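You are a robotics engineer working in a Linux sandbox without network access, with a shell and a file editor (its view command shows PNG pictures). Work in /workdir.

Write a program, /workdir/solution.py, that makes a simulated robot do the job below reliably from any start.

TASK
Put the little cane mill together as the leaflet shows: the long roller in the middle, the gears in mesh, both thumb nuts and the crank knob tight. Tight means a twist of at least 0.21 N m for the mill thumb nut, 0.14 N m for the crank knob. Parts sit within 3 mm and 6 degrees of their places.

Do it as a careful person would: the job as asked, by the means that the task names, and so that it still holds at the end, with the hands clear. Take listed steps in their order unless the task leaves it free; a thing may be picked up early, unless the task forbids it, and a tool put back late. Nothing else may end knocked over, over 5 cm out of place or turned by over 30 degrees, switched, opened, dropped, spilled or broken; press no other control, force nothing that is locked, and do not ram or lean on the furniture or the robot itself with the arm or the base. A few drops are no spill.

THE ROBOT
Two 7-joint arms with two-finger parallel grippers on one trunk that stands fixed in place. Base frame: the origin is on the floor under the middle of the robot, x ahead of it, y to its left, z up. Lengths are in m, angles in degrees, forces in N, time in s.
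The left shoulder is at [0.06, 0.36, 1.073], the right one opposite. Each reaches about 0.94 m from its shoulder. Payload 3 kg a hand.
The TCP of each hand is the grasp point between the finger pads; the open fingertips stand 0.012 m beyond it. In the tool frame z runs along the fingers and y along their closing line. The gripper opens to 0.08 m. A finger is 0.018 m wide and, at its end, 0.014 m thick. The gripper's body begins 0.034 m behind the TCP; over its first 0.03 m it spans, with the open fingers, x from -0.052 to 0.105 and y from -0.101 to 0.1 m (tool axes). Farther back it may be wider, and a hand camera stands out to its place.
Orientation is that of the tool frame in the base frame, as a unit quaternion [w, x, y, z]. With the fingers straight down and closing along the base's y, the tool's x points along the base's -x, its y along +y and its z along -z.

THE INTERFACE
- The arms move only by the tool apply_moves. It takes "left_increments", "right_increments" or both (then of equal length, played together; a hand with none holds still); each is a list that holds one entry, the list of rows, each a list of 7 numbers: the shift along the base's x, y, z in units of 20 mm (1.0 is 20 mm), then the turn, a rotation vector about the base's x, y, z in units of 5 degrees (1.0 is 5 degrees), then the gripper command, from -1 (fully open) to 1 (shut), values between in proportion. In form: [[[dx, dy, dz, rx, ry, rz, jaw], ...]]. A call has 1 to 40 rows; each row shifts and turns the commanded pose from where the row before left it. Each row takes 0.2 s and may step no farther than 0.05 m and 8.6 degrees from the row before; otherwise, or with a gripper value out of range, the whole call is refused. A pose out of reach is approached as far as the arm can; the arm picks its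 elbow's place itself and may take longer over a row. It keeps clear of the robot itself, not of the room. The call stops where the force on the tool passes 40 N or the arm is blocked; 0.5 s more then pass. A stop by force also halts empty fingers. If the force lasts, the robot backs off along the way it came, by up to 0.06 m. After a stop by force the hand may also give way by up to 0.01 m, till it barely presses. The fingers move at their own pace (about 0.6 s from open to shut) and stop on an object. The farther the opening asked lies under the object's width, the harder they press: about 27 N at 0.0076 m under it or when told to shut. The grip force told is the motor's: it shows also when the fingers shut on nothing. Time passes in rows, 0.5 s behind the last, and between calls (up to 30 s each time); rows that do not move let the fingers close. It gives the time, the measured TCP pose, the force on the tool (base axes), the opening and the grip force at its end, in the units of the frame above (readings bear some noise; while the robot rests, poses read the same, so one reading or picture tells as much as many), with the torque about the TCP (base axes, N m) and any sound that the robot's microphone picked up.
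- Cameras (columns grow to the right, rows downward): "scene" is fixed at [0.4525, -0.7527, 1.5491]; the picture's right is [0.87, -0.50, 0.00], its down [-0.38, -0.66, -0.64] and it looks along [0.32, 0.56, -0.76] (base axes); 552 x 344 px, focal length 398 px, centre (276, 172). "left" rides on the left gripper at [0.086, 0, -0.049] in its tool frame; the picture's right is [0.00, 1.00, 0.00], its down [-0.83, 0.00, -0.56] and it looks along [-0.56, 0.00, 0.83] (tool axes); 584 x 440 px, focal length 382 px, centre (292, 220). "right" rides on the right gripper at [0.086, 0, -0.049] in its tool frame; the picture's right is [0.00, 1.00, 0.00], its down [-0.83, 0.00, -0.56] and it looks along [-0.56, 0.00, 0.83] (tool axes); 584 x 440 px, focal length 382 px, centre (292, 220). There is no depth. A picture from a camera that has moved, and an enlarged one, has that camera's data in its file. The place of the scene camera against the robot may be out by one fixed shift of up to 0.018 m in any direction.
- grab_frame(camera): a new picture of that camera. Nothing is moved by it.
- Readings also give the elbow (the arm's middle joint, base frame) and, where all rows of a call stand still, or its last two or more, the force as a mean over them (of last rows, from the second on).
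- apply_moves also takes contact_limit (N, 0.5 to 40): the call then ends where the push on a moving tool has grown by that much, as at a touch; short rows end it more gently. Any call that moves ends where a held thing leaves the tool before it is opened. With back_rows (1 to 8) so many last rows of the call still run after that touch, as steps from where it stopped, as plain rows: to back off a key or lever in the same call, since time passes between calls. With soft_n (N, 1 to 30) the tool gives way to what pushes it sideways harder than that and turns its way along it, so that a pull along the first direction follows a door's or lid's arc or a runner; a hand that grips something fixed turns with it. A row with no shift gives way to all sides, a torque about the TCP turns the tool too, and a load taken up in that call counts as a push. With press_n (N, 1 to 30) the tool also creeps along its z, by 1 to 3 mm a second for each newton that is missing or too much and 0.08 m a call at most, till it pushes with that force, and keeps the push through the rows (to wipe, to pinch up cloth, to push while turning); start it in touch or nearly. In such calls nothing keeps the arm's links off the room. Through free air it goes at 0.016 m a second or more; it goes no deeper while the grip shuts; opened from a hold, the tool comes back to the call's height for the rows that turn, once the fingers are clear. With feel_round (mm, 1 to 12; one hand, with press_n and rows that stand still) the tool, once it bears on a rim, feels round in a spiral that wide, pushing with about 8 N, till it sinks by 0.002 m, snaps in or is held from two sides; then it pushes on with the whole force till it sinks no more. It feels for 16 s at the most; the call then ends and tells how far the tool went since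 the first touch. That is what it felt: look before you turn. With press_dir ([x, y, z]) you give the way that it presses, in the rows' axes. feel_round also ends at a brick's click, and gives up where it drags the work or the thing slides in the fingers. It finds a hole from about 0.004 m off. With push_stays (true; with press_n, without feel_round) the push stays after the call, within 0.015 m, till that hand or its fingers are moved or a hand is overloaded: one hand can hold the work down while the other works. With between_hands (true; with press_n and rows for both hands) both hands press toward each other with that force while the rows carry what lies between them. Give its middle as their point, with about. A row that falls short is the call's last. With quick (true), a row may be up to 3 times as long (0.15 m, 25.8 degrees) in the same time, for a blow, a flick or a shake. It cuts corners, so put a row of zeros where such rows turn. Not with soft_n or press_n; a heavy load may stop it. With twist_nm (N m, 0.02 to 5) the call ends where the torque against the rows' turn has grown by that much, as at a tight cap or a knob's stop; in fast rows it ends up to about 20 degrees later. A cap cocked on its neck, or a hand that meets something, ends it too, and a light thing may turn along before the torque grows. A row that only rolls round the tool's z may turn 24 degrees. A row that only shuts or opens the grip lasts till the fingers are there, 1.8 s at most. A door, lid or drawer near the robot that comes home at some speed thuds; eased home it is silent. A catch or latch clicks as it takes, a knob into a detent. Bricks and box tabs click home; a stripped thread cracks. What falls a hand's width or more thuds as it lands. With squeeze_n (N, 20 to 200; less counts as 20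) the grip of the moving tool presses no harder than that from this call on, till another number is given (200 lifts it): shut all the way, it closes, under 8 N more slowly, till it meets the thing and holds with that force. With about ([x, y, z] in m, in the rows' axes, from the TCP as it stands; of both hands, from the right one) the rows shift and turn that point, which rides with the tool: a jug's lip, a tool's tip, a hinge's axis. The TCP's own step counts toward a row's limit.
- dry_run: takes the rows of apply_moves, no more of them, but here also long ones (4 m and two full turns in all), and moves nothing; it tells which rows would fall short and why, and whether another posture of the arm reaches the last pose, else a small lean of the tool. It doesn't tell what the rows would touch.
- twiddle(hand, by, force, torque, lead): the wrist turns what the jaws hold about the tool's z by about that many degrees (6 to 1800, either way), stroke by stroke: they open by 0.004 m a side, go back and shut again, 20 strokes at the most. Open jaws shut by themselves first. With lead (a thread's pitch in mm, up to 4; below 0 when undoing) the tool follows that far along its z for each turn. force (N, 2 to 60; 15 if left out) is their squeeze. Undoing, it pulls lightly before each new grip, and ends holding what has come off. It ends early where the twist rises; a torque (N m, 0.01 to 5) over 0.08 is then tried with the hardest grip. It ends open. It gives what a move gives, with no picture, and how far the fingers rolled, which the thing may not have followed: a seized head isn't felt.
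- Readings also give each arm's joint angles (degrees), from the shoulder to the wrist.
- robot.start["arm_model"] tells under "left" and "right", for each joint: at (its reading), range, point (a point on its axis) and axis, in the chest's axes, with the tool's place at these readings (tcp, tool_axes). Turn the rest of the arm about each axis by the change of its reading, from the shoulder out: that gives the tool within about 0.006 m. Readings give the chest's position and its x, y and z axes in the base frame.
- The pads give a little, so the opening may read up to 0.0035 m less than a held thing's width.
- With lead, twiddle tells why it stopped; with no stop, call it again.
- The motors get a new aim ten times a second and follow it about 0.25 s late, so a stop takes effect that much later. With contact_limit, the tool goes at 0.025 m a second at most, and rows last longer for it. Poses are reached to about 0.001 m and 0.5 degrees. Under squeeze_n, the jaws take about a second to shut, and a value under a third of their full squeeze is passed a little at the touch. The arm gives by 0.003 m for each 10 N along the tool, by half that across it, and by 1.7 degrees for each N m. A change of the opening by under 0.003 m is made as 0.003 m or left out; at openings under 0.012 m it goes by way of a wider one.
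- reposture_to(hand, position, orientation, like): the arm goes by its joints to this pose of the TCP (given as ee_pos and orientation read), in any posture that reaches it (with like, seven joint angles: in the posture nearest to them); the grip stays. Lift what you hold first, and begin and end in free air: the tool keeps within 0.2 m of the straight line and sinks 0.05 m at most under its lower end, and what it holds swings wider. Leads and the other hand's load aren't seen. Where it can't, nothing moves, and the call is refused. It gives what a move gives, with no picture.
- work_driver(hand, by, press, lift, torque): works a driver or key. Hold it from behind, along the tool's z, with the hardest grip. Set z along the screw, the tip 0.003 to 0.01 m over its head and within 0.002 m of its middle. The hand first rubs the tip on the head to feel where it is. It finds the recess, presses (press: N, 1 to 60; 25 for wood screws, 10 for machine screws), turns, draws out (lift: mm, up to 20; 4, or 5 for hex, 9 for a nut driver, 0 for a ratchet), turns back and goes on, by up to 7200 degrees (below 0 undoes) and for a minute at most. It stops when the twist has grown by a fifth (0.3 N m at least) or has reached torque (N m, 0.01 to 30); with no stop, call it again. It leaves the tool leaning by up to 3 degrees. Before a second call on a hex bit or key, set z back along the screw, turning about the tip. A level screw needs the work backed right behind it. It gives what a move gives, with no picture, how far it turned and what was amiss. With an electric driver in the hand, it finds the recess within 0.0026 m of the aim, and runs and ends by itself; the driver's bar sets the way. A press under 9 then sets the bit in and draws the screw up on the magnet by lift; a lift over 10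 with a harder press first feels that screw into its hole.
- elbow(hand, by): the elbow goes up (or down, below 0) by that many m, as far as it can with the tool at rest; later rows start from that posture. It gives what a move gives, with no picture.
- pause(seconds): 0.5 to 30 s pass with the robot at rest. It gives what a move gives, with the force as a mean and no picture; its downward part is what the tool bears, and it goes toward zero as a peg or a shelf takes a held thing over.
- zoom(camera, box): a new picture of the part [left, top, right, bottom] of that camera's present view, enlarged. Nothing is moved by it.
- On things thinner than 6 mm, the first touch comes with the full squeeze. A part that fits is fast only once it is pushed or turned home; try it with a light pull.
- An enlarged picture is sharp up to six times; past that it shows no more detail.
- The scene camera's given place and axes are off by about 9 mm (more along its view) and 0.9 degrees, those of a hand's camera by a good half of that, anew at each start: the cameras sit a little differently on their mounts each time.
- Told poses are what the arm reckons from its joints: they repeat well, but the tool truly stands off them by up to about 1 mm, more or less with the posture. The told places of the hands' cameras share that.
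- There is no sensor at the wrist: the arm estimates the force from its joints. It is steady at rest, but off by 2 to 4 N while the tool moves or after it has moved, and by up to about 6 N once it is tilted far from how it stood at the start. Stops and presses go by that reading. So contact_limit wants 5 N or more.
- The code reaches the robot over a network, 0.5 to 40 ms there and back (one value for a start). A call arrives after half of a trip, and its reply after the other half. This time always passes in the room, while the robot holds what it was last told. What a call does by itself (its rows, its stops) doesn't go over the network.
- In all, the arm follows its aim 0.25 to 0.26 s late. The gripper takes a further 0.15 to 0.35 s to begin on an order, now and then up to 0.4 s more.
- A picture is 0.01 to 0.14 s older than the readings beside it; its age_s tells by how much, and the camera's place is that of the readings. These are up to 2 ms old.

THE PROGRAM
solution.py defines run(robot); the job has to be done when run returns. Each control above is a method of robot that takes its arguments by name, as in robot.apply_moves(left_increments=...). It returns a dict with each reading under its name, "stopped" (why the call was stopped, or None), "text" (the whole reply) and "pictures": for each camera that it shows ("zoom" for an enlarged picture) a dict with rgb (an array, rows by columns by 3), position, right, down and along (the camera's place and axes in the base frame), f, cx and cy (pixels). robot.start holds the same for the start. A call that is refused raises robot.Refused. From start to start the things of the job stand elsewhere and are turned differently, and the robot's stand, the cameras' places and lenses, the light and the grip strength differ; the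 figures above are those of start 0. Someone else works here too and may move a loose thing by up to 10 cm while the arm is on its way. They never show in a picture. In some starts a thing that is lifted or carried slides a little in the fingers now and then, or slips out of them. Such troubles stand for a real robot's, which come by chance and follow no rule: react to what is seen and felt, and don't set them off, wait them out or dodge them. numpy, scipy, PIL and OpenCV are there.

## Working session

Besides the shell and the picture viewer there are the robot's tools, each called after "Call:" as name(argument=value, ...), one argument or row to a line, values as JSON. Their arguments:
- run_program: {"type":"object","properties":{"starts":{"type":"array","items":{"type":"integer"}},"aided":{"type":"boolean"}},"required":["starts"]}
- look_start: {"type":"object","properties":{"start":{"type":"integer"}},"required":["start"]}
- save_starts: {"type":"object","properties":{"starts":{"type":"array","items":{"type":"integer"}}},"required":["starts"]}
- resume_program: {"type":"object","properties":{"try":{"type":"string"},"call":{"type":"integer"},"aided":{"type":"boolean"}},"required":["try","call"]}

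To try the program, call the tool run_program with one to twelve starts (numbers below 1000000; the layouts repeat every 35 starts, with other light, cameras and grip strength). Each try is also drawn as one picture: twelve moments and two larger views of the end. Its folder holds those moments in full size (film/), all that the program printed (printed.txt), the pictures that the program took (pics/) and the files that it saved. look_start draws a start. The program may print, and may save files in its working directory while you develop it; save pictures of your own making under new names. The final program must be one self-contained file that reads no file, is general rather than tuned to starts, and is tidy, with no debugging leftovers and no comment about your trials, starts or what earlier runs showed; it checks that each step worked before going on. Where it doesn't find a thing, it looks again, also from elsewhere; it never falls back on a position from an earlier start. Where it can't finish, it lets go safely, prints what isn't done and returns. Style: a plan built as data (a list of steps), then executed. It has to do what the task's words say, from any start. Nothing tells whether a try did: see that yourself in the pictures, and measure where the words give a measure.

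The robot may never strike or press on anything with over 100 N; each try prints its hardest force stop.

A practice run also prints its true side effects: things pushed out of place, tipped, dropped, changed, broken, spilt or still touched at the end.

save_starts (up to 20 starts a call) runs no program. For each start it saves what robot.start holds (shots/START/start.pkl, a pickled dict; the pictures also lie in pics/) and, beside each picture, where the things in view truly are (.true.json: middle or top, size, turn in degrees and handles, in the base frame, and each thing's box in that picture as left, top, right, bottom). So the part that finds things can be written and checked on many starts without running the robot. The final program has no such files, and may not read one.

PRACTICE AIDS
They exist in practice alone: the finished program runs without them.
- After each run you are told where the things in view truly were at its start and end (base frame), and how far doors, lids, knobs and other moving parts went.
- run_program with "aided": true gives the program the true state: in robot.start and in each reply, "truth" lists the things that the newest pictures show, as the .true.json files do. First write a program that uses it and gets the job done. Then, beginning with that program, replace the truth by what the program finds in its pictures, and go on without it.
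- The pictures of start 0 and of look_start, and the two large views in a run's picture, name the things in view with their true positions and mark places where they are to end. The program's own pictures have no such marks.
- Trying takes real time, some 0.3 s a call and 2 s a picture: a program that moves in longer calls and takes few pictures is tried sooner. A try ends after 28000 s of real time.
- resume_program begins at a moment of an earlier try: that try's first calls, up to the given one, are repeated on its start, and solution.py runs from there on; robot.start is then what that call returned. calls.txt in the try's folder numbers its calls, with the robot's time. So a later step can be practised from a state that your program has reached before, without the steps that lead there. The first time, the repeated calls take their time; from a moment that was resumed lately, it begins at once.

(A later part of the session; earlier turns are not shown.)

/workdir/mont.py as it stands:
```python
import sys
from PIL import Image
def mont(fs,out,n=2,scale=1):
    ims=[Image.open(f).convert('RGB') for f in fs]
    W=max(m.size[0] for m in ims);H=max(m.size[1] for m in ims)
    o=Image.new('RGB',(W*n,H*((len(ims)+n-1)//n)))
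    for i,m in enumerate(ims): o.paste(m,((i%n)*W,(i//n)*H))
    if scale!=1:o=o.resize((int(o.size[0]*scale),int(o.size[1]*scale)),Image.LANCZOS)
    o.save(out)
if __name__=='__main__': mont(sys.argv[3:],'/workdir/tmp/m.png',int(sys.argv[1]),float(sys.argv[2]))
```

View /workdir/tmp/m.png

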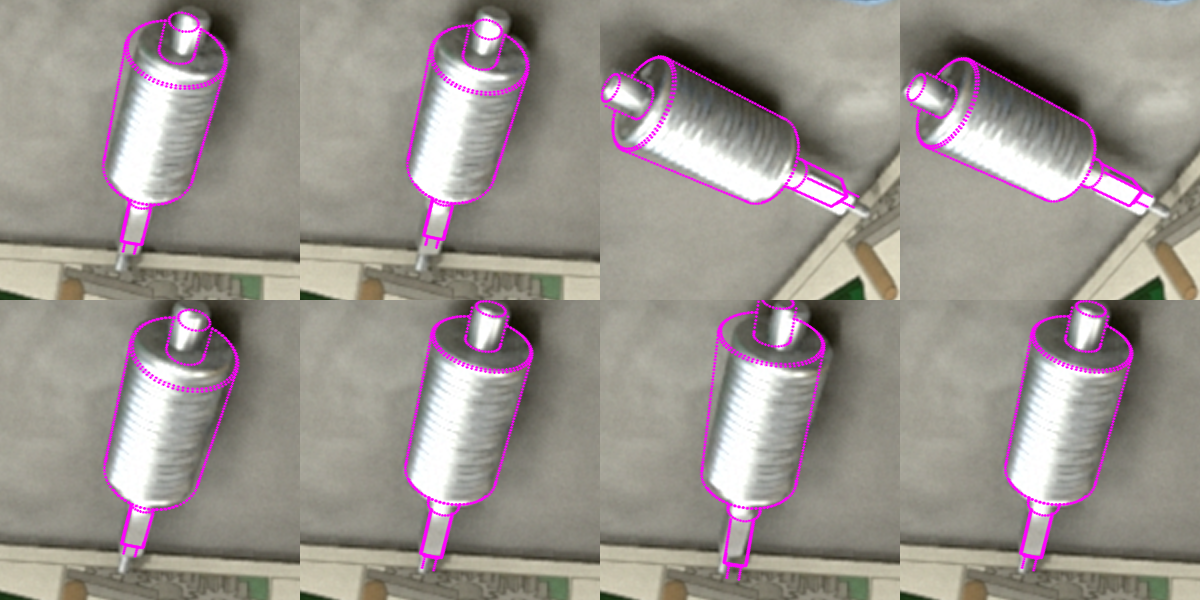

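```bash
cd /workdir && cat src/d_hand.py; head -c 600 runs/077_start78/calls.txt; ls runs/077_start78/pics | grep png | sort -n | tail -75 | tr '\n' ' '
```

```text
# ---------------------------------------------------------------- the hands

FINGERS_DOWN = np.diag([-1.0, 1.0, -1.0])
WIDEST = 0.08
HAND_BOXES = np.array([
    ((-24, -102, -100), (24, 102, -34)), ((70, -16, -85), (109, 16, -45)), ((20, -8, -100), (80, 8, -66)),
    ((-53, -17, -90), (-20, 17, -42)), ((-45, -45, -210), (45, 45, -98))]) * MM
WRIST_REACH = 0.703
WRIST_MIDDLE = -45  # the middle of the last joint's range
THREAD = 0.139  # how high on the long roller the fingertips end when it has slid down to its thread


def tool_axes(yaw, tilt=0.0):
    """Fingers down; at yaw 0 the camera is on the robot's side, and tilt swings the tips away from it."""
    return turn('z', yaw) @ turn('y', -tilt) @ FINGERS_DOWN


def finger_boxes(width):
    half = width / 2 / MM
    one = [((-9, half, -6), (9, half + 14, 12)), ((-10.5, half, -34), (10.5, half + 26, -6))]
    other = [((low[0], -high[1], low[2]), (high[0], -low[1], high[2])) for low, high in one]
    return np.array(one + other) * MM


def corners(boxes):
    return np.array([corner for box in boxes for corner in itertools.product(*box.T)])


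def clearance(tool, width, points):
    """The least distance from the hand at this pose to the points; without a width, its fingers don't count."""
    local = apply(inverse(tool), points)
    local = local[np.abs(local).max(1) < 0.25][:, None]
    boxes = HAND_BOXES if width is None else np.vstack([HAND_BOXES, finger_boxes(width)])
    outside = np.maximum(boxes[:, 0] - local, local - boxes[:, 1])
    distance = np.linalg.norm(np.maximum(outside, 0), axis=2) + np.minimum(outside.max(2), 0)
    return float(distance.min(initial=0.1))


class Slip(Trouble):
    """A part has left the fingers."""

    def __init__(self, thing):
        super().__init__(f'the {thing.shape.name} slipped out of the fingers')
        self.place = thing.middle


class Hand:
    """One arm with its gripper and its camera."""

    def __init__(self, robot, name):
        self.robot, self.name = robot, name
        self.side = 1 if name == 'left' else -1
        self.shoulder = np.array(robot.start['chest position']) + robot.start['arm_model'][name]['point'][0]
        self.strength = 20.0
        self.read(robot.start)
        self.aim, self.opening = self.pose, WIDEST
        self.mount = np.eye(4)
        self.sensor = View(robot.start['pictures'][name])
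        self.lens = inverse(self.pose) @ self.sensor.told
        self.cast = cast_of(self.sensor.rgb)
        self.held, self.held_width = None, 0.0

    def read(self, reply):
        w, *xyz = reply[self.name + '_orientation']
        self.pose = frame(reply[self.name + '_ee_pos'], Rotation.from_quat([*xyz, w]).as_matrix())
        self.torque = np.array(reply[self.name + '_ft_torque'])
        self.width = reply[self.name + '_width']
        self.joints = reply[self.name + '_joint angles']
        self.strength = max(self.strength, reply[self.name + '_finger_force'])

    @property
    def position(self):
        return self.pose[:3, 3]

    @property
    def load(self):
        """The held part where it is now."""
        return Thing(self.held.shape, self.pose @ self.held.pose)

    @property
    def blockers(self):
        return [Thing(Shape('fingers', [ring(1, 0)], boxes=finger_boxes(self.width) / MM), self.pose)]

    @property
    def slid(self):
        """The held part as low as it may come to hang: fingers that lose the long roller's square catch its thread."""
        if self.held.shape is not LONG_ROLLER or self.held_width > 0.015:
            return self.held
        tips = apply(inverse(self.held.pose), 0.012 * UP)
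        return Thing(LONG_ROLLER, self.held.pose @ frame((tips[2] - THREAD) * UP))

    @property
    def bulk(self):
        """Points all over the hand and its load, in the tool's frame."""
        own = Shape('hand', [ring(1, 0)], boxes=np.vstack([HAND_BOXES[:-1], finger_boxes(self.width)]) / MM).hull
        return np.vstack([own, self.held.hull, self.slid.hull]) if self.held else own

    def stretch(self, tool):
        """How far the wrist would be from the shoulder."""
        axis = tool[:3, 2]
        span = tool[:3, 3] - 0.207 * axis - self.shoulder
        along = span @ axis
        return float(np.hypot(along, np.linalg.norm(span - along * axis) - 0.088))

    def swing_and_yaw(self, tool):
        """An orientation as a lean and then a yaw, the yaw counted within the last joint's range."""
        axis = np.cross(-UP, tool[:3, 2])
        swing = unit(axis) * np.arctan2(np.linalg.norm(axis), -tool[2, 2])
        yaw = yaw_of(Rotation.from_rotvec(-swing).as_matrix() @ tool[:3, :3] @ FINGERS_DOWN)
        middle = self.middle_yaw(tool)
        return turn('z', -yaw) @ swing, middle + wrap(yaw - middle)

    def middle_yaw(self, tool):
        span = tool[:3, 3] - 0.207 * tool[:3, 2] - self.shoulder
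        return float(np.degrees(np.arctan2(span[1], span[0]))) + WRIST_MIDDLE * self.side

    def strain(self, tool):
        """0 for an easy pose, 1 or more for one beyond the arm's reach or the wrist's range."""
        twist = abs(self.swing_and_yaw(tool)[1] - self.middle_yaw(tool))
        return max(0.0, 1 + (self.stretch(tool) - WRIST_REACH) / 0.04, 1 + (twist - 158) / 48)

    def stations(self, start, end, pace, spin):
        """Poses from start to end, a row apart, eased at both ends if the way is long."""
        (swing0, yaw0), (swing1, yaw1) = self.swing_and_yaw(start), self.swing_and_yaw(end)
        shift = end[:3, 3] - start[:3, 3]
        angle = np.hypot(np.degrees(np.linalg.norm(swing1 - swing0)), yaw1 - yaw0)
        rows = max(1, int(np.ceil(max(np.linalg.norm(shift) / pace, angle / spin))))
        weights = np.ones(rows) if rows < 2 or pace < 0.01 else np.r_[0.5, np.ones(rows - 1), 0.5]
        return [frame(start[:3, 3] + s * shift, turn('z', yaw0 + s * (yaw1 - yaw0))
                      @ Rotation.from_rotvec(swing0 + s * (swing1 - swing0)).as_matrix() @ FINGERS_DOWN)
                for s in np.cumsum(weights) / weights.sum()]

    def rows(self, poses):
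        """The increments that lead through these poses, as an argument for the robot."""
        rows = [[*((b[:3, 3] - a[:3, 3]) / 0.02),
                 *(Rotation.from_matrix(b[:3, :3] @ a[:3, :3].T).as_rotvec(degrees=True) / 5),
                 1 - 2 * self.opening / WIDEST] for a, b in zip([self.aim, *poses], poses)]
        return {self.name + '_increments': [np.array(rows).tolist()]}

    def can_reach(self, *waypoints):
        """Asks the robot whether the arm would get through these poses."""
        poses = [self.aim]
        for waypoint in waypoints:
            poses += self.stations(poses[-1], waypoint, 0.3, 45)
        return 'fall short' not in self.robot.dry_run(**self.rows(poses[1:]))['text']

    def play(self, poses, **options):
        """Sends the hand through these poses, one a row. Returns why it stopped, or None."""
        for begin in range(0, len(poses), 40):
            way = poses[begin:begin + 40]
            reply = self.robot.apply_moves(**self.rows(way), **options)
            self.aim = way[-1]
            self.take_note(reply)
            if reply['stopped']:
                return reply['stopped']
        return None

    def is_at(self, pose):
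        off = inverse(pose) @ self.pose
        return np.linalg.norm(off[:3, 3]) < 0.015 and Rotation.from_matrix(off[:3, :3]).magnitude() < 0.06

    def take_note(self, reply):
        self.read(reply)
        if reply['stopped'] or not self.is_at(self.aim):
            self.aim = self.pose
        if not self.held:
            return
        if self.held.shape is LONG_ROLLER and 0.004 < self.width < 0.007 < self.held_width:
            self.held, self.held_width = self.slid, self.width
            raise Trouble('the long roller has slid down in the fingers')
        if 'left the tool' in (reply['stopped'] or '') or self.width < max(self.held_width - 0.006, 0.002):
            lost, self.held = self.load, None
            raise Slip(lost)

    def go(self, *waypoints, pace=0.04, spin=8.0, **options):
        poses = [self.aim]
        for waypoint in waypoints:
            if not np.allclose(poses[-1], waypoint, atol=1e-5):
                poses += self.stations(poses[-1], waypoint, pace, spin)
        return self.play(poses[1:], **options)

    def move(self, *waypoints, **options):
        """A move through free air, which has to arrive."""
        if self.go(*waypoints, **options) or not self.is_at(waypoints[-1]):
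            raise Trouble(f'the {self.name} hand did not get where it was sent')

    def home_in(self, *waypoints, **options):
        """A move that also takes out what the arm sags or lags at its end."""
        self.move(*waypoints, **options)
        goal = waypoints[-1]
        for _ in range(2):
            if np.linalg.norm((goal[:3, 3] - self.position) * [1, 1, 0.5]) > 0.3 * MM:
                self.aim = self.pose
                self.play([goal])

    def unwind(self, goal):
        """Goes to the goal by the joints, into the posture in which the arm began."""
        *xyz, w = Rotation.from_matrix(goal[:3, :3]).as_quat().tolist()
        reply = self.robot.reposture_to(hand=self.name, position=goal[:3, 3].tolist(), orientation=[w, *xyz],
                                        like=list(self.robot.start[self.name + '_joint angles']))
        self.aim = goal
        self.take_note(reply)

    def rise(self, height, **options):
        self.move(shifted(self.aim, height * UP), **options)

    def roll_to(self, yaw, spin=22, **options):
        """Turns the upright hand about its own axis, in the long rows that a pure roll may take."""
        angle = yaw - self.swing_and_yaw(self.aim)[1]
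        shares = np.linspace(0, 1, 2 + int(abs(angle) / spin))[1:]
        return self.play([self.aim @ flat(0, 0, 0, -share * angle) for share in shares], **options)

    def twiddle(self, degrees, pitch):
        """Spins what is between the fingers down its thread, with a light grip. Returns whether it met a stop."""
        reply = self.robot.twiddle(hand=self.name, by=float(degrees), lead=pitch, force=4, torque=0.07)
        self.read(reply)
        self.aim, self.opening = self.pose, self.width
        self.roll_to(self.swing_and_yaw(self.aim)[1] - 0.5 * self.side * (self.joints[-1] - WRIST_MIDDLE))
        return 'twist' in (reply['stopped'] or '')

    def jaws(self, opening):
        self.opening = float(np.clip(opening, 0, WIDEST))
        self.play([self.aim])

    def closes_on(self, width):
        """Shuts the fingers. Returns whether they met something of this width."""
        self.jaws(0)
        return -0.0045 < self.width - width < 0.0015

    def hold(self, thing):
        """Takes note of the part on which the fingers have shut."""
        self.held, self.held_width = Thing(thing.shape, inverse(self.pose) @ thing.pose), self.width

    def feel_round(self):
        """Presses the load down and feels in a spiral for the way in."""
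        self.play([self.aim] * 3, press_n=10, press_dir=[0, 0, -1], feel_round=3)
        self.aim = self.pose

    def let_go(self, opening):
        """Takes the strain off the arm, so that it doesn't spring, and opens the fingers."""
        self.held = None
        if np.linalg.norm(self.position - self.aim[:3, 3]) > 0.5 * MM:
            self.play([self.pose])
        self.jaws(opening)

    def camera_at(self, tool):
        self.sensor.pose = tool @ self.lens @ self.mount
        return self.sensor

    def look(self, points=None, margin=0.004, most=5.0):
        """A picture, enlarged round the points if there are any."""
        box = None
        if points is not None:
            pixels, size = self.camera_at(self.pose).project(points), self.sensor.size
            border = margin * self.sensor.scale(points)
            low, high = np.clip(pixels.min(0) - border, 0, size), np.clip(pixels.max(0) + border, 0, size)
            half = size / 2 * max(((high - low) / size).max(), 1 / most)
            middle = np.clip((low + high) / 2, half, size - half)
            box = [int(round(v)) for v in (*(middle - half), *(middle + half))] if half[0] < 0.46 * size[0] else None
        reply = self.robot.zoom(camera=self.name, box=box) if box else self.robot.grab_frame(camera=self.name)
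        picture = dict(next(iter(reply['pictures'].values())), position=(self.pose @ self.lens)[:3, 3])
        return View(picture, self.mount, self.blockers, self.cast)

    def facing(self, point, yaw, tilt, distance):
        """The tool pose that puts the point in the middle of the picture at that distance."""
        axes = tool_axes(yaw, tilt)
        return frame(point - axes @ apply(self.lens, distance * UP), axes)


1 1.4 s apply_moves
2 2.1 s apply_moves
3 2.9 s apply_moves
4 2.9 s grab_frame
5 5.0 s apply_moves
6 6.4 s apply_moves
7 7.1 s apply_moves
8 7.8 s apply_moves
9 7.8 s grab_frame
10 11.7 s apply_moves
11 12.4 s apply_moves
12 13.2 s apply_moves
13 13.2 s grab_frame
14 16.5 s apply_moves
15 17.2 s apply_moves
16 18.0 s apply_moves
17 18.0 s grab_frame
18 23.9 s apply_moves
19 24.6 s apply_moves
20 25.4 s apply_moves
21 25.4 s grab_frame
22 29.5 s apply_moves
23 30.2 s apply_moves
24 30.9 s apply_moves
25 30.9 s grab_frame
26 34.3 s apply_moves
27 35.0 s apply_moves
28 35.7 s apply_moves
29 35.8 527_zoom.png 536_zoom.png 542_zoom.png 547_zoom.png 559_zoom.png 571_zoom.png 582_zoom.png 591_zoom.png 690_right.png 691_zoom.png 696_zoom.png 707_zoom.png 714_zoom.png 719_zoom.png 729_zoom.png 739_zoom.png 751_zoom.png 763_zoom.png 772_zoom.png 887_left.png 888_zoom.png 893_zoom.png 904_zoom.png 913_zoom.png 918_left.png 919_zoom.png 920_zoom.png 925_zoom.png 936_zoom.png 947_zoom.png 953_left.png 954_zoom.png 955_zoom.png 958_zoom.png 969_zoom.png 978_zoom.png 984_right.png 985_zoom.png 989_zoom.png 1000_zoom.png 1020_right.png 1025_right.png 1026_zoom.png 1027_zoom.png 1028_zoom.png 1032_zoom.png 1037_right.png 1038_zoom.png 1043_zoom.png 1056_right.png 1061_right.png 1062_zoom.png 1063_zoom.png 1066_zoom.png 1071_right.png 1072_zoom.png 1077_zoom.png 1089_right.png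 1094_right.png 1095_zoom.png 1096_zoom.png 1098_zoom.png 1102_zoom.png 1107_right.png 1108_zoom.png 1113_zoom.png 1125_right.png 1130_right.png 1131_zoom.png 1132_zoom.png 1133_zoom.png 1137_zoom.png 1142_right.png 1143_zoom.png 1148_zoom.png 
```

```bash
cd /workdir && P=runs/077_start78/pics; python3 mont.py 4 0.6 $P/984_right.png $P/985_zoom.png $P/989_zoom.png $P/1000_zoom.png $P/1020_right.png $P/1025_right.png $P/1026_zoom.png $P/1032_zoom.png $P/1037_right.png $P/1043_zoom.png $P/1077_zoom.png $P/1113_zoom.png; awk '$1>=940 && $1<=1000' runs/077_start78/calls.txt | awk '{printf "%s:%s:%s ",$1,$2,substr($4,1,5)}'
```

```text
940:1641.2:apply 941:1642.3:apply 942:1644.3:apply 943:1649.4:apply 944:1657.8:apply 945:1658.5:apply 946:1659.5:apply 947:1661.4:apply 948:1664.7:apply 949:1669.6:apply 950:1670.5:apply 951:1671.3:apply 952:1672.0:apply 953:1673.1:apply 954:1675.2:apply 955:1679.0:apply 956:1679.7:apply 957:1680.4:apply 958:1680.5:grab_ 959:1686.1:apply 960:1688.5:apply 961:1689.2:apply 962:1689.9:apply 963:1689.9:grab_ 964:1701.2:zoom 965:1703.2:zoom 966:1704.2:zoom 967:1707.8:apply 968:1708.5:apply 969:1709.3:apply 970:1709.3:zoom 971:1712.6:apply 972:1718.5:apply 973:1719.2:apply 974:1719.9:apply 975:1720.0:grab_ 976:1720.3:zoom 977:1721.3:apply 978:1728.4:apply 979:1729.2:apply 980:1729.9:apply 981:1730.0:zoom 982:1732.1:apply 983:1732.9:apply 984:1733.6:apply 985:1735.4:apply 986:1736.1:apply 987:1736.8:apply 988:1737.8:apply 989:1739.7:apply 990:1744.6:apply 991:1745.3:apply 992:1746.1:apply 993:1746.1:grab_ 994:1753.1:apply 995:1755.5:apply 996:1756.2:apply 997:1756.9:apply 998:1756.9:grab_ 999:1774.8:zoom 1000:1777.8:zoom 
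```

View /workdir/tmp/m.png

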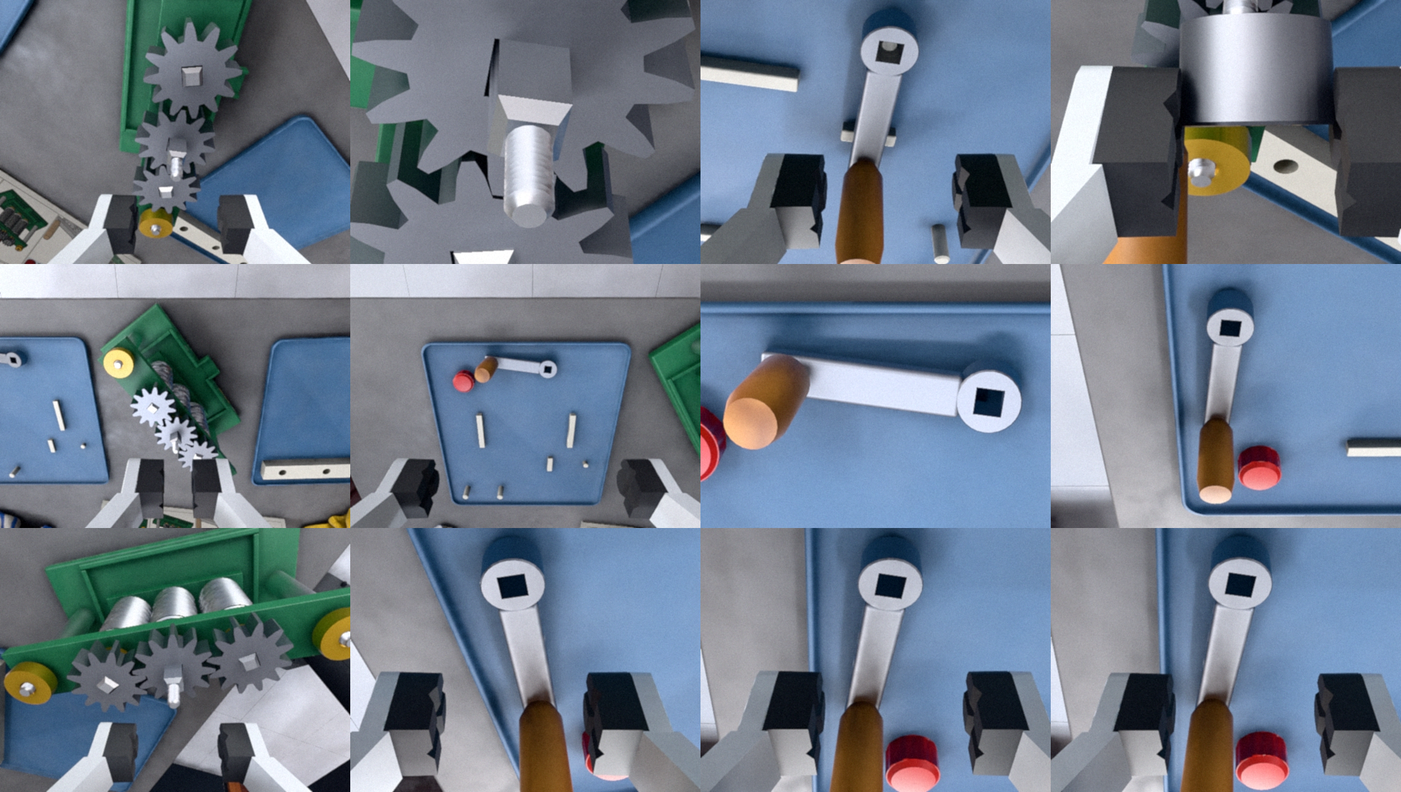

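```bash
cd /workdir && grep -h "gauge crank" runs/0[5-7]*/log.txt | awk '{print $6}' | sort -n | tr '\n' ' '; echo; grep -H "crank" runs/0[5-7]*/printed.txt runs/0[5-7]*/log.txt | grep -E "TROUBLE|printed" | grep -v "^runs/077" | cut -c1-150 | tail -40; for s in 81 85 89 84; do echo $s; ls runs/077_start$s/pics | grep png | sort -n | tail -62 | tr '\n' ' ' | sed 's/.png//g'; echo; done
```

```text
knob knob knob knob knob knob knob knob knob knob knob knob knob knob knob knob knob knob knob knob knob knob knob knob knob knob knob knob knob knob knob knob knob knob knob knob knob knob knob knob knob knob knob knob knob knob knob knob knob knob knob knob knob knob knob knob knob knob knob knob knob knob knob knob knob knob knob knob knob knob knob knob knob knob knob knob knob knob knob knob knob knob knob knob knob knob knob knob knob knob knob knob knob knob knob knob knob knob knob knob knob knob 0.41 0.43 0.51 0.58 0.59 0.71 0.71 0.72 0.72 0.72 0.73 0.73 0.76 0.76 0.76 0.79 0.79 0.79 0.80 0.80 0.82 0.82 0.82 0.83 0.83 0.84 0.84 0.84 0.84 0.84 0.85 0.85 0.86 0.86 0.86 0.86 0.86 0.86 0.86 0.86 0.86 0.87 0.87 0.87 0.87 0.87 0.87 0.87 0.88 0.88 0.88 0.88 0.88 0.88 0.88 0.88 0.88 0.88 0.88 0.88 0.88 0.89 0.89 0.89 0.89 0.89 0.89 0.89 0.89 0.89 0.89 0.89 0.89 0.90 0.90 0.90 0.90 0.91 0.91 0.91 0.91 0.91 0.91 0.91 0.91 0.91 0.92 0.92 0.92 0.92 0.92 0.92 0.92 0.93 0.93 0.93 0.93 0.93 0.93 0.93 0.94 0.94 0.95 0.95 0.95 0.95 0.95 0.95 0.96 0.97 
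runs/067_start71/printed.txt:Not done: look over the right tray; draw the base within reach; look for what has fallen over; fit the bush at -42 mm, 20
runs/051_start22/log.txt: 941 1631.4 TROUBLE fit the crank at +0 mm, 142 mm up: the crank is not seen in its seat
runs/051_start22/log.txt:1003 1767.4 TROUBLE fit the crank at +0 mm, 142 mm up: the fingers met something beside the crank
runs/051_start22/log.txt:1033 1827.2 TROUBLE fit the crank at +0 mm, 142 mm up: the fingers met something beside the crank
runs/051_start24/log.txt:1061 1794.9 TROUBLE fit the crank at +0 mm, 142 mm up: the crank lies where no hand can set it right
runs/051_start24/log.txt:1077 1831.5 TROUBLE fit the crank at +0 mm, 142 mm up: the right hand did not get where it was sent
runs/051_start24/log.txt:1094 1873.7 TROUBLE fit the crank at +0 mm, 142 mm up: the right hand did not get where it was sent
runs/051_start24/log.txt:1110 1905.1 TROUBLE fit the crank at +0 mm, 142 mm up: the right hand did not get where it was sent
runs/051_start24/log.txt:1127 1941.1 TROUBLE fit the crank at +0 mm, 142 mm up: the right hand did not get where it was sent
runs/051_start24/log.txt:1143 1981.0 TROUBLE fit the crank at +0 mm, 142 mm up: the right hand did not get where it was sent
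runs/051_start24/log.txt:1161 2012.0 TROUBLE fit the crank at +0 mm, 142 mm up: the right hand did not get where it was sent
runs/051_start25/log.txt:1070 1958.5 TROUBLE fit the crank at +0 mm, 142 mm up: the crank slipped out of the fingers
runs/051_start26/log.txt: 978 1823.3 TROUBLE fit the crank at +0 mm, 142 mm up: the crank slipped out of the fingers
runs/051_start26/log.txt:1012 1894.4 TROUBLE fit the crank at +0 mm, 142 mm up: the crank slipped out of the fingers
runs/051_start26/log.txt:1030 1942.6 TROUBLE fit the crank at +0 mm, 142 mm up: the crank lies where no hand can set it right
runs/051_start26/log.txt:1050 1999.2 TROUBLE fit the crank at +0 mm, 142 mm up: the crank lies where no hand can set it right
runs/051_start26/log.txt:1070 2054.6 TROUBLE fit the crank at +0 mm, 142 mm up: the crank lies where no hand can set it right
runs/051_start26/log.txt:1090 2107.4 TROUBLE fit the crank at +0 mm, 142 mm up: the crank lies where no hand can set it right
runs/051_start26/log.txt:1108 2158.3 TROUBLE fit the crank at +0 mm, 142 mm up: the crank lies where no hand can set it right
runs/052_start36/log.txt:1382 2271.2 TROUBLE fit the crank at +0 mm, 142 mm up: the crank slipped out of the fingers
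runs/052_start38/log.txt: 951 1603.7 TROUBLE fit the crank knob at +0 mm, 162 mm up: the crank knob slipped out of the fingers
runs/052_start41/log.txt:1237 2223.4 TROUBLE fit the crank at +0 mm, 142 mm up: the crank slipped out of the fingers
runs/052_start42/log.txt:1469 2490.3 TROUBLE fit the crank knob at +0 mm, 162 mm up: the crank knob slipped out of the fingers
runs/059_start45/log.txt: 902 1513.2 TROUBLE fit the crank at +0 mm, 142 mm up: the crank slipped out of the fingers
runs/059_start46/log.txt: 938 1575.8 TROUBLE fit the crank at +0 mm, 142 mm up: the crank is no longer where it was
runs/059_start46/log.txt: 970 1637.5 TROUBLE fit the crank at +0 mm, 142 mm up: the right hand did not get where it was sent
runs/060_start53/log.txt:1077 1832.6 TROUBLE fit the crank at +0 mm, 142 mm up: the crank does not sit well in the fingers
runs/060_start53/log.txt:1118 1915.1 TROUBLE fit the crank at +0 mm, 142 mm up: the crank does not sit well in the fingers
runs/060_start60/log.txt:1037 1729.9 TROUBLE fit the crank knob at +0 mm, 162 mm up: the crank knob is no longer where it was
runs/063_start37/log.txt:1027    0.0 TROUBLE fit the crank at +0 mm, 142 mm up: real time
runs/063_start37/log.txt:1027    0.0 TROUBLE fit the crank at +0 mm, 142 mm up: real time
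runs/063_start37/log.txt:1027    0.0 TROUBLE fit the crank at +0 mm, 142 mm up: real time
runs/063_start37/log.txt:1027    0.0 TROUBLE fit the crank at +0 mm, 142 mm up: real time
runs/063_start37/log.txt:1027    0.0 TROUBLE fit the crank at +0 mm, 142 mm up: real time
runs/063_start37/log.txt:1027    0.0 TROUBLE fit the crank at +0 mm, 142 mm up: real time
runs/063_start37/log.txt:1027    0.0 TROUBLE fit the crank at +0 mm, 142 mm up: real time
runs/074_start5089/log.txt:1030 1814.9 TROUBLE fit the crank at +0 mm, 142 mm up: the crank is not seen in its seat
81
1023_zoom 1034_zoom 1041_zoom 1047_left 1048_zoom 1049_zoom 1054_zoom 1065_zoom 1076_zoom 1081_left 1082_zoom 1083_zoom 1088_zoom 1099_zoom 1108_zoom 1115_zoom 1123_right 1128_right 1129_zoom 1133_zoom 1139_zoom 1160_right 1165_right 1166_zoom 1169_zoom 1175_zoom 1192_right 1193_zoom 1194_zoom 1198_zoom 1203_right 1204_zoom 1209_zoom 1217_zoom 1229_zoom 1238_right 1242_left 1243_zoom 1244_zoom 1245_zoom 1249_zoom 1256_zoom 1276_right 1277_zoom 1278_zoom 1282_zoom 1287_right 1288_zoom 1293_zoom 1303_zoom 1310_zoom 1315_right 1316_zoom 1321_zoom 1332_zoom 1340_zoom 1345_zoom 1355_zoom 1364_zoom 1375_zoom 1386_right 1391_zoom 
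85
621_zoom 626_zoom 637_zoom 644_zoom 647_zoom 658_zoom 670_zoom 681_zoom 692_zoom 703_zoom 880_right 881_zoom 885_zoom 896_zoom 903_zoom 908_zoom 920_zoom 932_zoom 943_zoom 952_zoom 1137_left 1138_zoom 1143_zoom 1154_zoom 1163_zoom 1166_left 1167_zoom 1168_zoom 1173_zoom 1184_zoom 1195_zoom 1201_left 1202_zoom 1203_zoom 1208_zoom 1219_zoom 1227_zoom 1231_right 1232_zoom 1237_zoom 1248_zoom 1264_zoom 1274_right 1279_right 1280_zoom 1281_zoom 1282_zoom 1286_zoom 1291_right 1292_zoom 1296_zoom 1306_zoom 1313_zoom 1318_zoom 1329_zoom 1340_zoom 1350_zoom 1357_zoom 1368_right 1373_zoom 1391_right 1396_zoom 
89
775_zoom 780_zoom 790_zoom 797_zoom 802_zoom 814_zoom 826_zoom 838_zoom 849_zoom 999_left 1000_zoom 1005_zoom 1016_zoom 1026_zoom 1031_left 1032_zoom 1033_zoom 1038_zoom 1049_zoom 1058_zoom 1063_left 1064_zoom 1065_zoom 1070_zoom 1080_zoom 1088_zoom 1094_right 1095_zoom 1100_zoom 1111_zoom 1125_right 1130_right 1131_zoom 1135_zoom 1140_right 1141_zoom 1146_zoom 1158_zoom 1165_zoom 1168_right 1169_zoom 1174_zoom 1182_right 1187_right 1188_zoom 1189_zoom 1190_zoom 1194_zoom 1199_right 1200_zoom 1205_zoom 1216_zoom 1222_zoom 1227_zoom 1236_zoom 1246_zoom 1258_zoom 1267_zoom 1275_right 1280_zoom 1299_right 1304_zoom 
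84
576_zoom 581_zoom 591_zoom 603_zoom 615_zoom 627_zoom 638_zoom 753_right 754_zoom 760_zoom 771_zoom 778_zoom 783_zoom 795_zoom 807_zoom 816_zoom 894_left 895_zoom 900_zoom 911_zoom 919_zoom 924_left 925_zoom 926_zoom 931_zoom 941_zoom 951_zoom 956_left 957_zoom 958_zoom 964_zoom 975_zoom 996_zoom 1002_right 1003_zoom 1008_zoom 1021_right 1026_right 1027_zoom 1028_zoom 1032_zoom 1037_right 1038_zoom 1043_zoom 1054_zoom 1061_zoom 1066_right 1067_zoom 1071_zoom 1083_zoom 1090_zoom 1095_zoom 1107_zoom 1118_zoom 1128_zoom 1139_zoom 1142_right 1147_zoom 1165_right 1170_zoom 1188_right 1193_zoom 
```

```bash
cd /workdir && A=runs/077_start81/pics; B=runs/077_start85/pics; C=runs/077_start89/pics; D=runs/077_start84/pics; python3 mont.py 5 0.5 $A/1129_zoom.png $A/1133_zoom.png $A/1139_zoom.png $A/1165_right.png $A/1166_zoom.png $A/1175_zoom.png $A/1192_right.png $A/1209_zoom.png $A/1217_zoom.png $A/1229_zoom.png $B/1237_zoom.png $B/1248_zoom.png $B/1264_zoom.png $B/1279_right.png $B/1306_zoom.png $C/1100_zoom.png $C/1111_zoom.png $C/1130_right.png $C/1158_zoom.png $C/1165_zoom.png $D/1008_zoom.png $D/1026_right.png $D/1043_zoom.png $D/1054_zoom.png runs/074_start5089/$(ls runs/074_start5089 | grep '^o10[0-3]' | tail -1); sed -n '/^ 9[89][0-9]/,/^1031/p' runs/074_start5089/log.txt | tail -22 | cut -c1-170
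```

```text
1114 2164.7    ! twiddle {'hand': 'right', 'by': 897.1206339288569, 'lead': 1.0, 'force': 4, 'torque': 0.07}  fingers rolled: 829.0 | strokes: 9
1121 2171.0    fit locate crank knob 0.82 d [ 0.4 -0.5 -1.5] [0. 0. 0.] [678.6 -51.5 886.9 y20.5 l0.0]
1125 2192.0    ! twiddle {'hand': 'right', 'by': 400.0, 'lead': 1.0, 'force': 4, 'torque': 0.07} the twist at the wrist rose to the torque asked for fingers rolled: 106.0
1131 2197.4    turned crank 0.96 [678.8 -50.8 871.2 y29.9 l0.0] was [678.1 -51.2 871.9 y55.7 l0.0]
1136 2204.5    fit locate crank knob 0.84 d [0.1 0.1 0.1] [-0. -0.  0.] [678.2 -51.0 887.0 y20.5 l0.0]
1142 2214.3    stroke 109..-26 [678.4 -51.4 906.5 y-26 t0] T 0.12 ()
1148 2224.1    stroke 109..-26 [677.4 -51.4 907.2 y-26 t0] T 0.07 ()
1153 2228.2    turned crank 0.87 [677.1 -51.3 872.5 y128.1 l0.0] was [678.8 -50.8 871.9 y29.9 l0.0]
1158 2238.5    fit locate crank knob 0.78 d [-0.7 -0.1 -0.3] [ 0. -0. -0.] [677.5 -51.5 886.6 y20.5 l0.0]
1166 2252.8    stroke 146..136 [677.6 -51.6 906.4 y136 t0] T 0.11 ()
1170 2257.7    stroke 141..131 [677.4 -52.2 906.5 y131 t0] T 0.27 ()
1174 2262.8    stroke 136..126 [677.0 -52.5 906.7 y128 t0] T 0.43 ()
1180 2269.1    stroke 131..121 [677.3 -53.2 906.5 y122 t0] T 0.30 ()
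1186 2276.2    stroke 126..116 [676.4 -52.4 906.4 y117 t0] T 0.34 ()
1192 2282.5    stroke 121..111 [676.8 -51.7 907.3 y111 t0] T 0.17 ()
1197 2287.7    stroke 146..136 [677.5 -51.6 905.9 y136 t0] T 0.02 ()
1201 2292.7    stroke 141..131 [676.9 -52.4 906.4 y131 t0] T 0.26 ()
1207 2298.9    stroke 136..126 [677.4 -52.5 906.7 y126 t0] T 0.36 ()
1213 2305.5    stroke 131..121 [676.1 -52.3 905.9 y122 t0] T 0.42 ()
1219 2312.3    stroke 126..116 [677.1 -52.6 907.4 y116 t0] T 0.33 ()
1225 2318.6    stroke 121..111 [678.1 -51.5 906.1 y111 t0] T 0.25 ()
1228 2322.7 END real 1919
```

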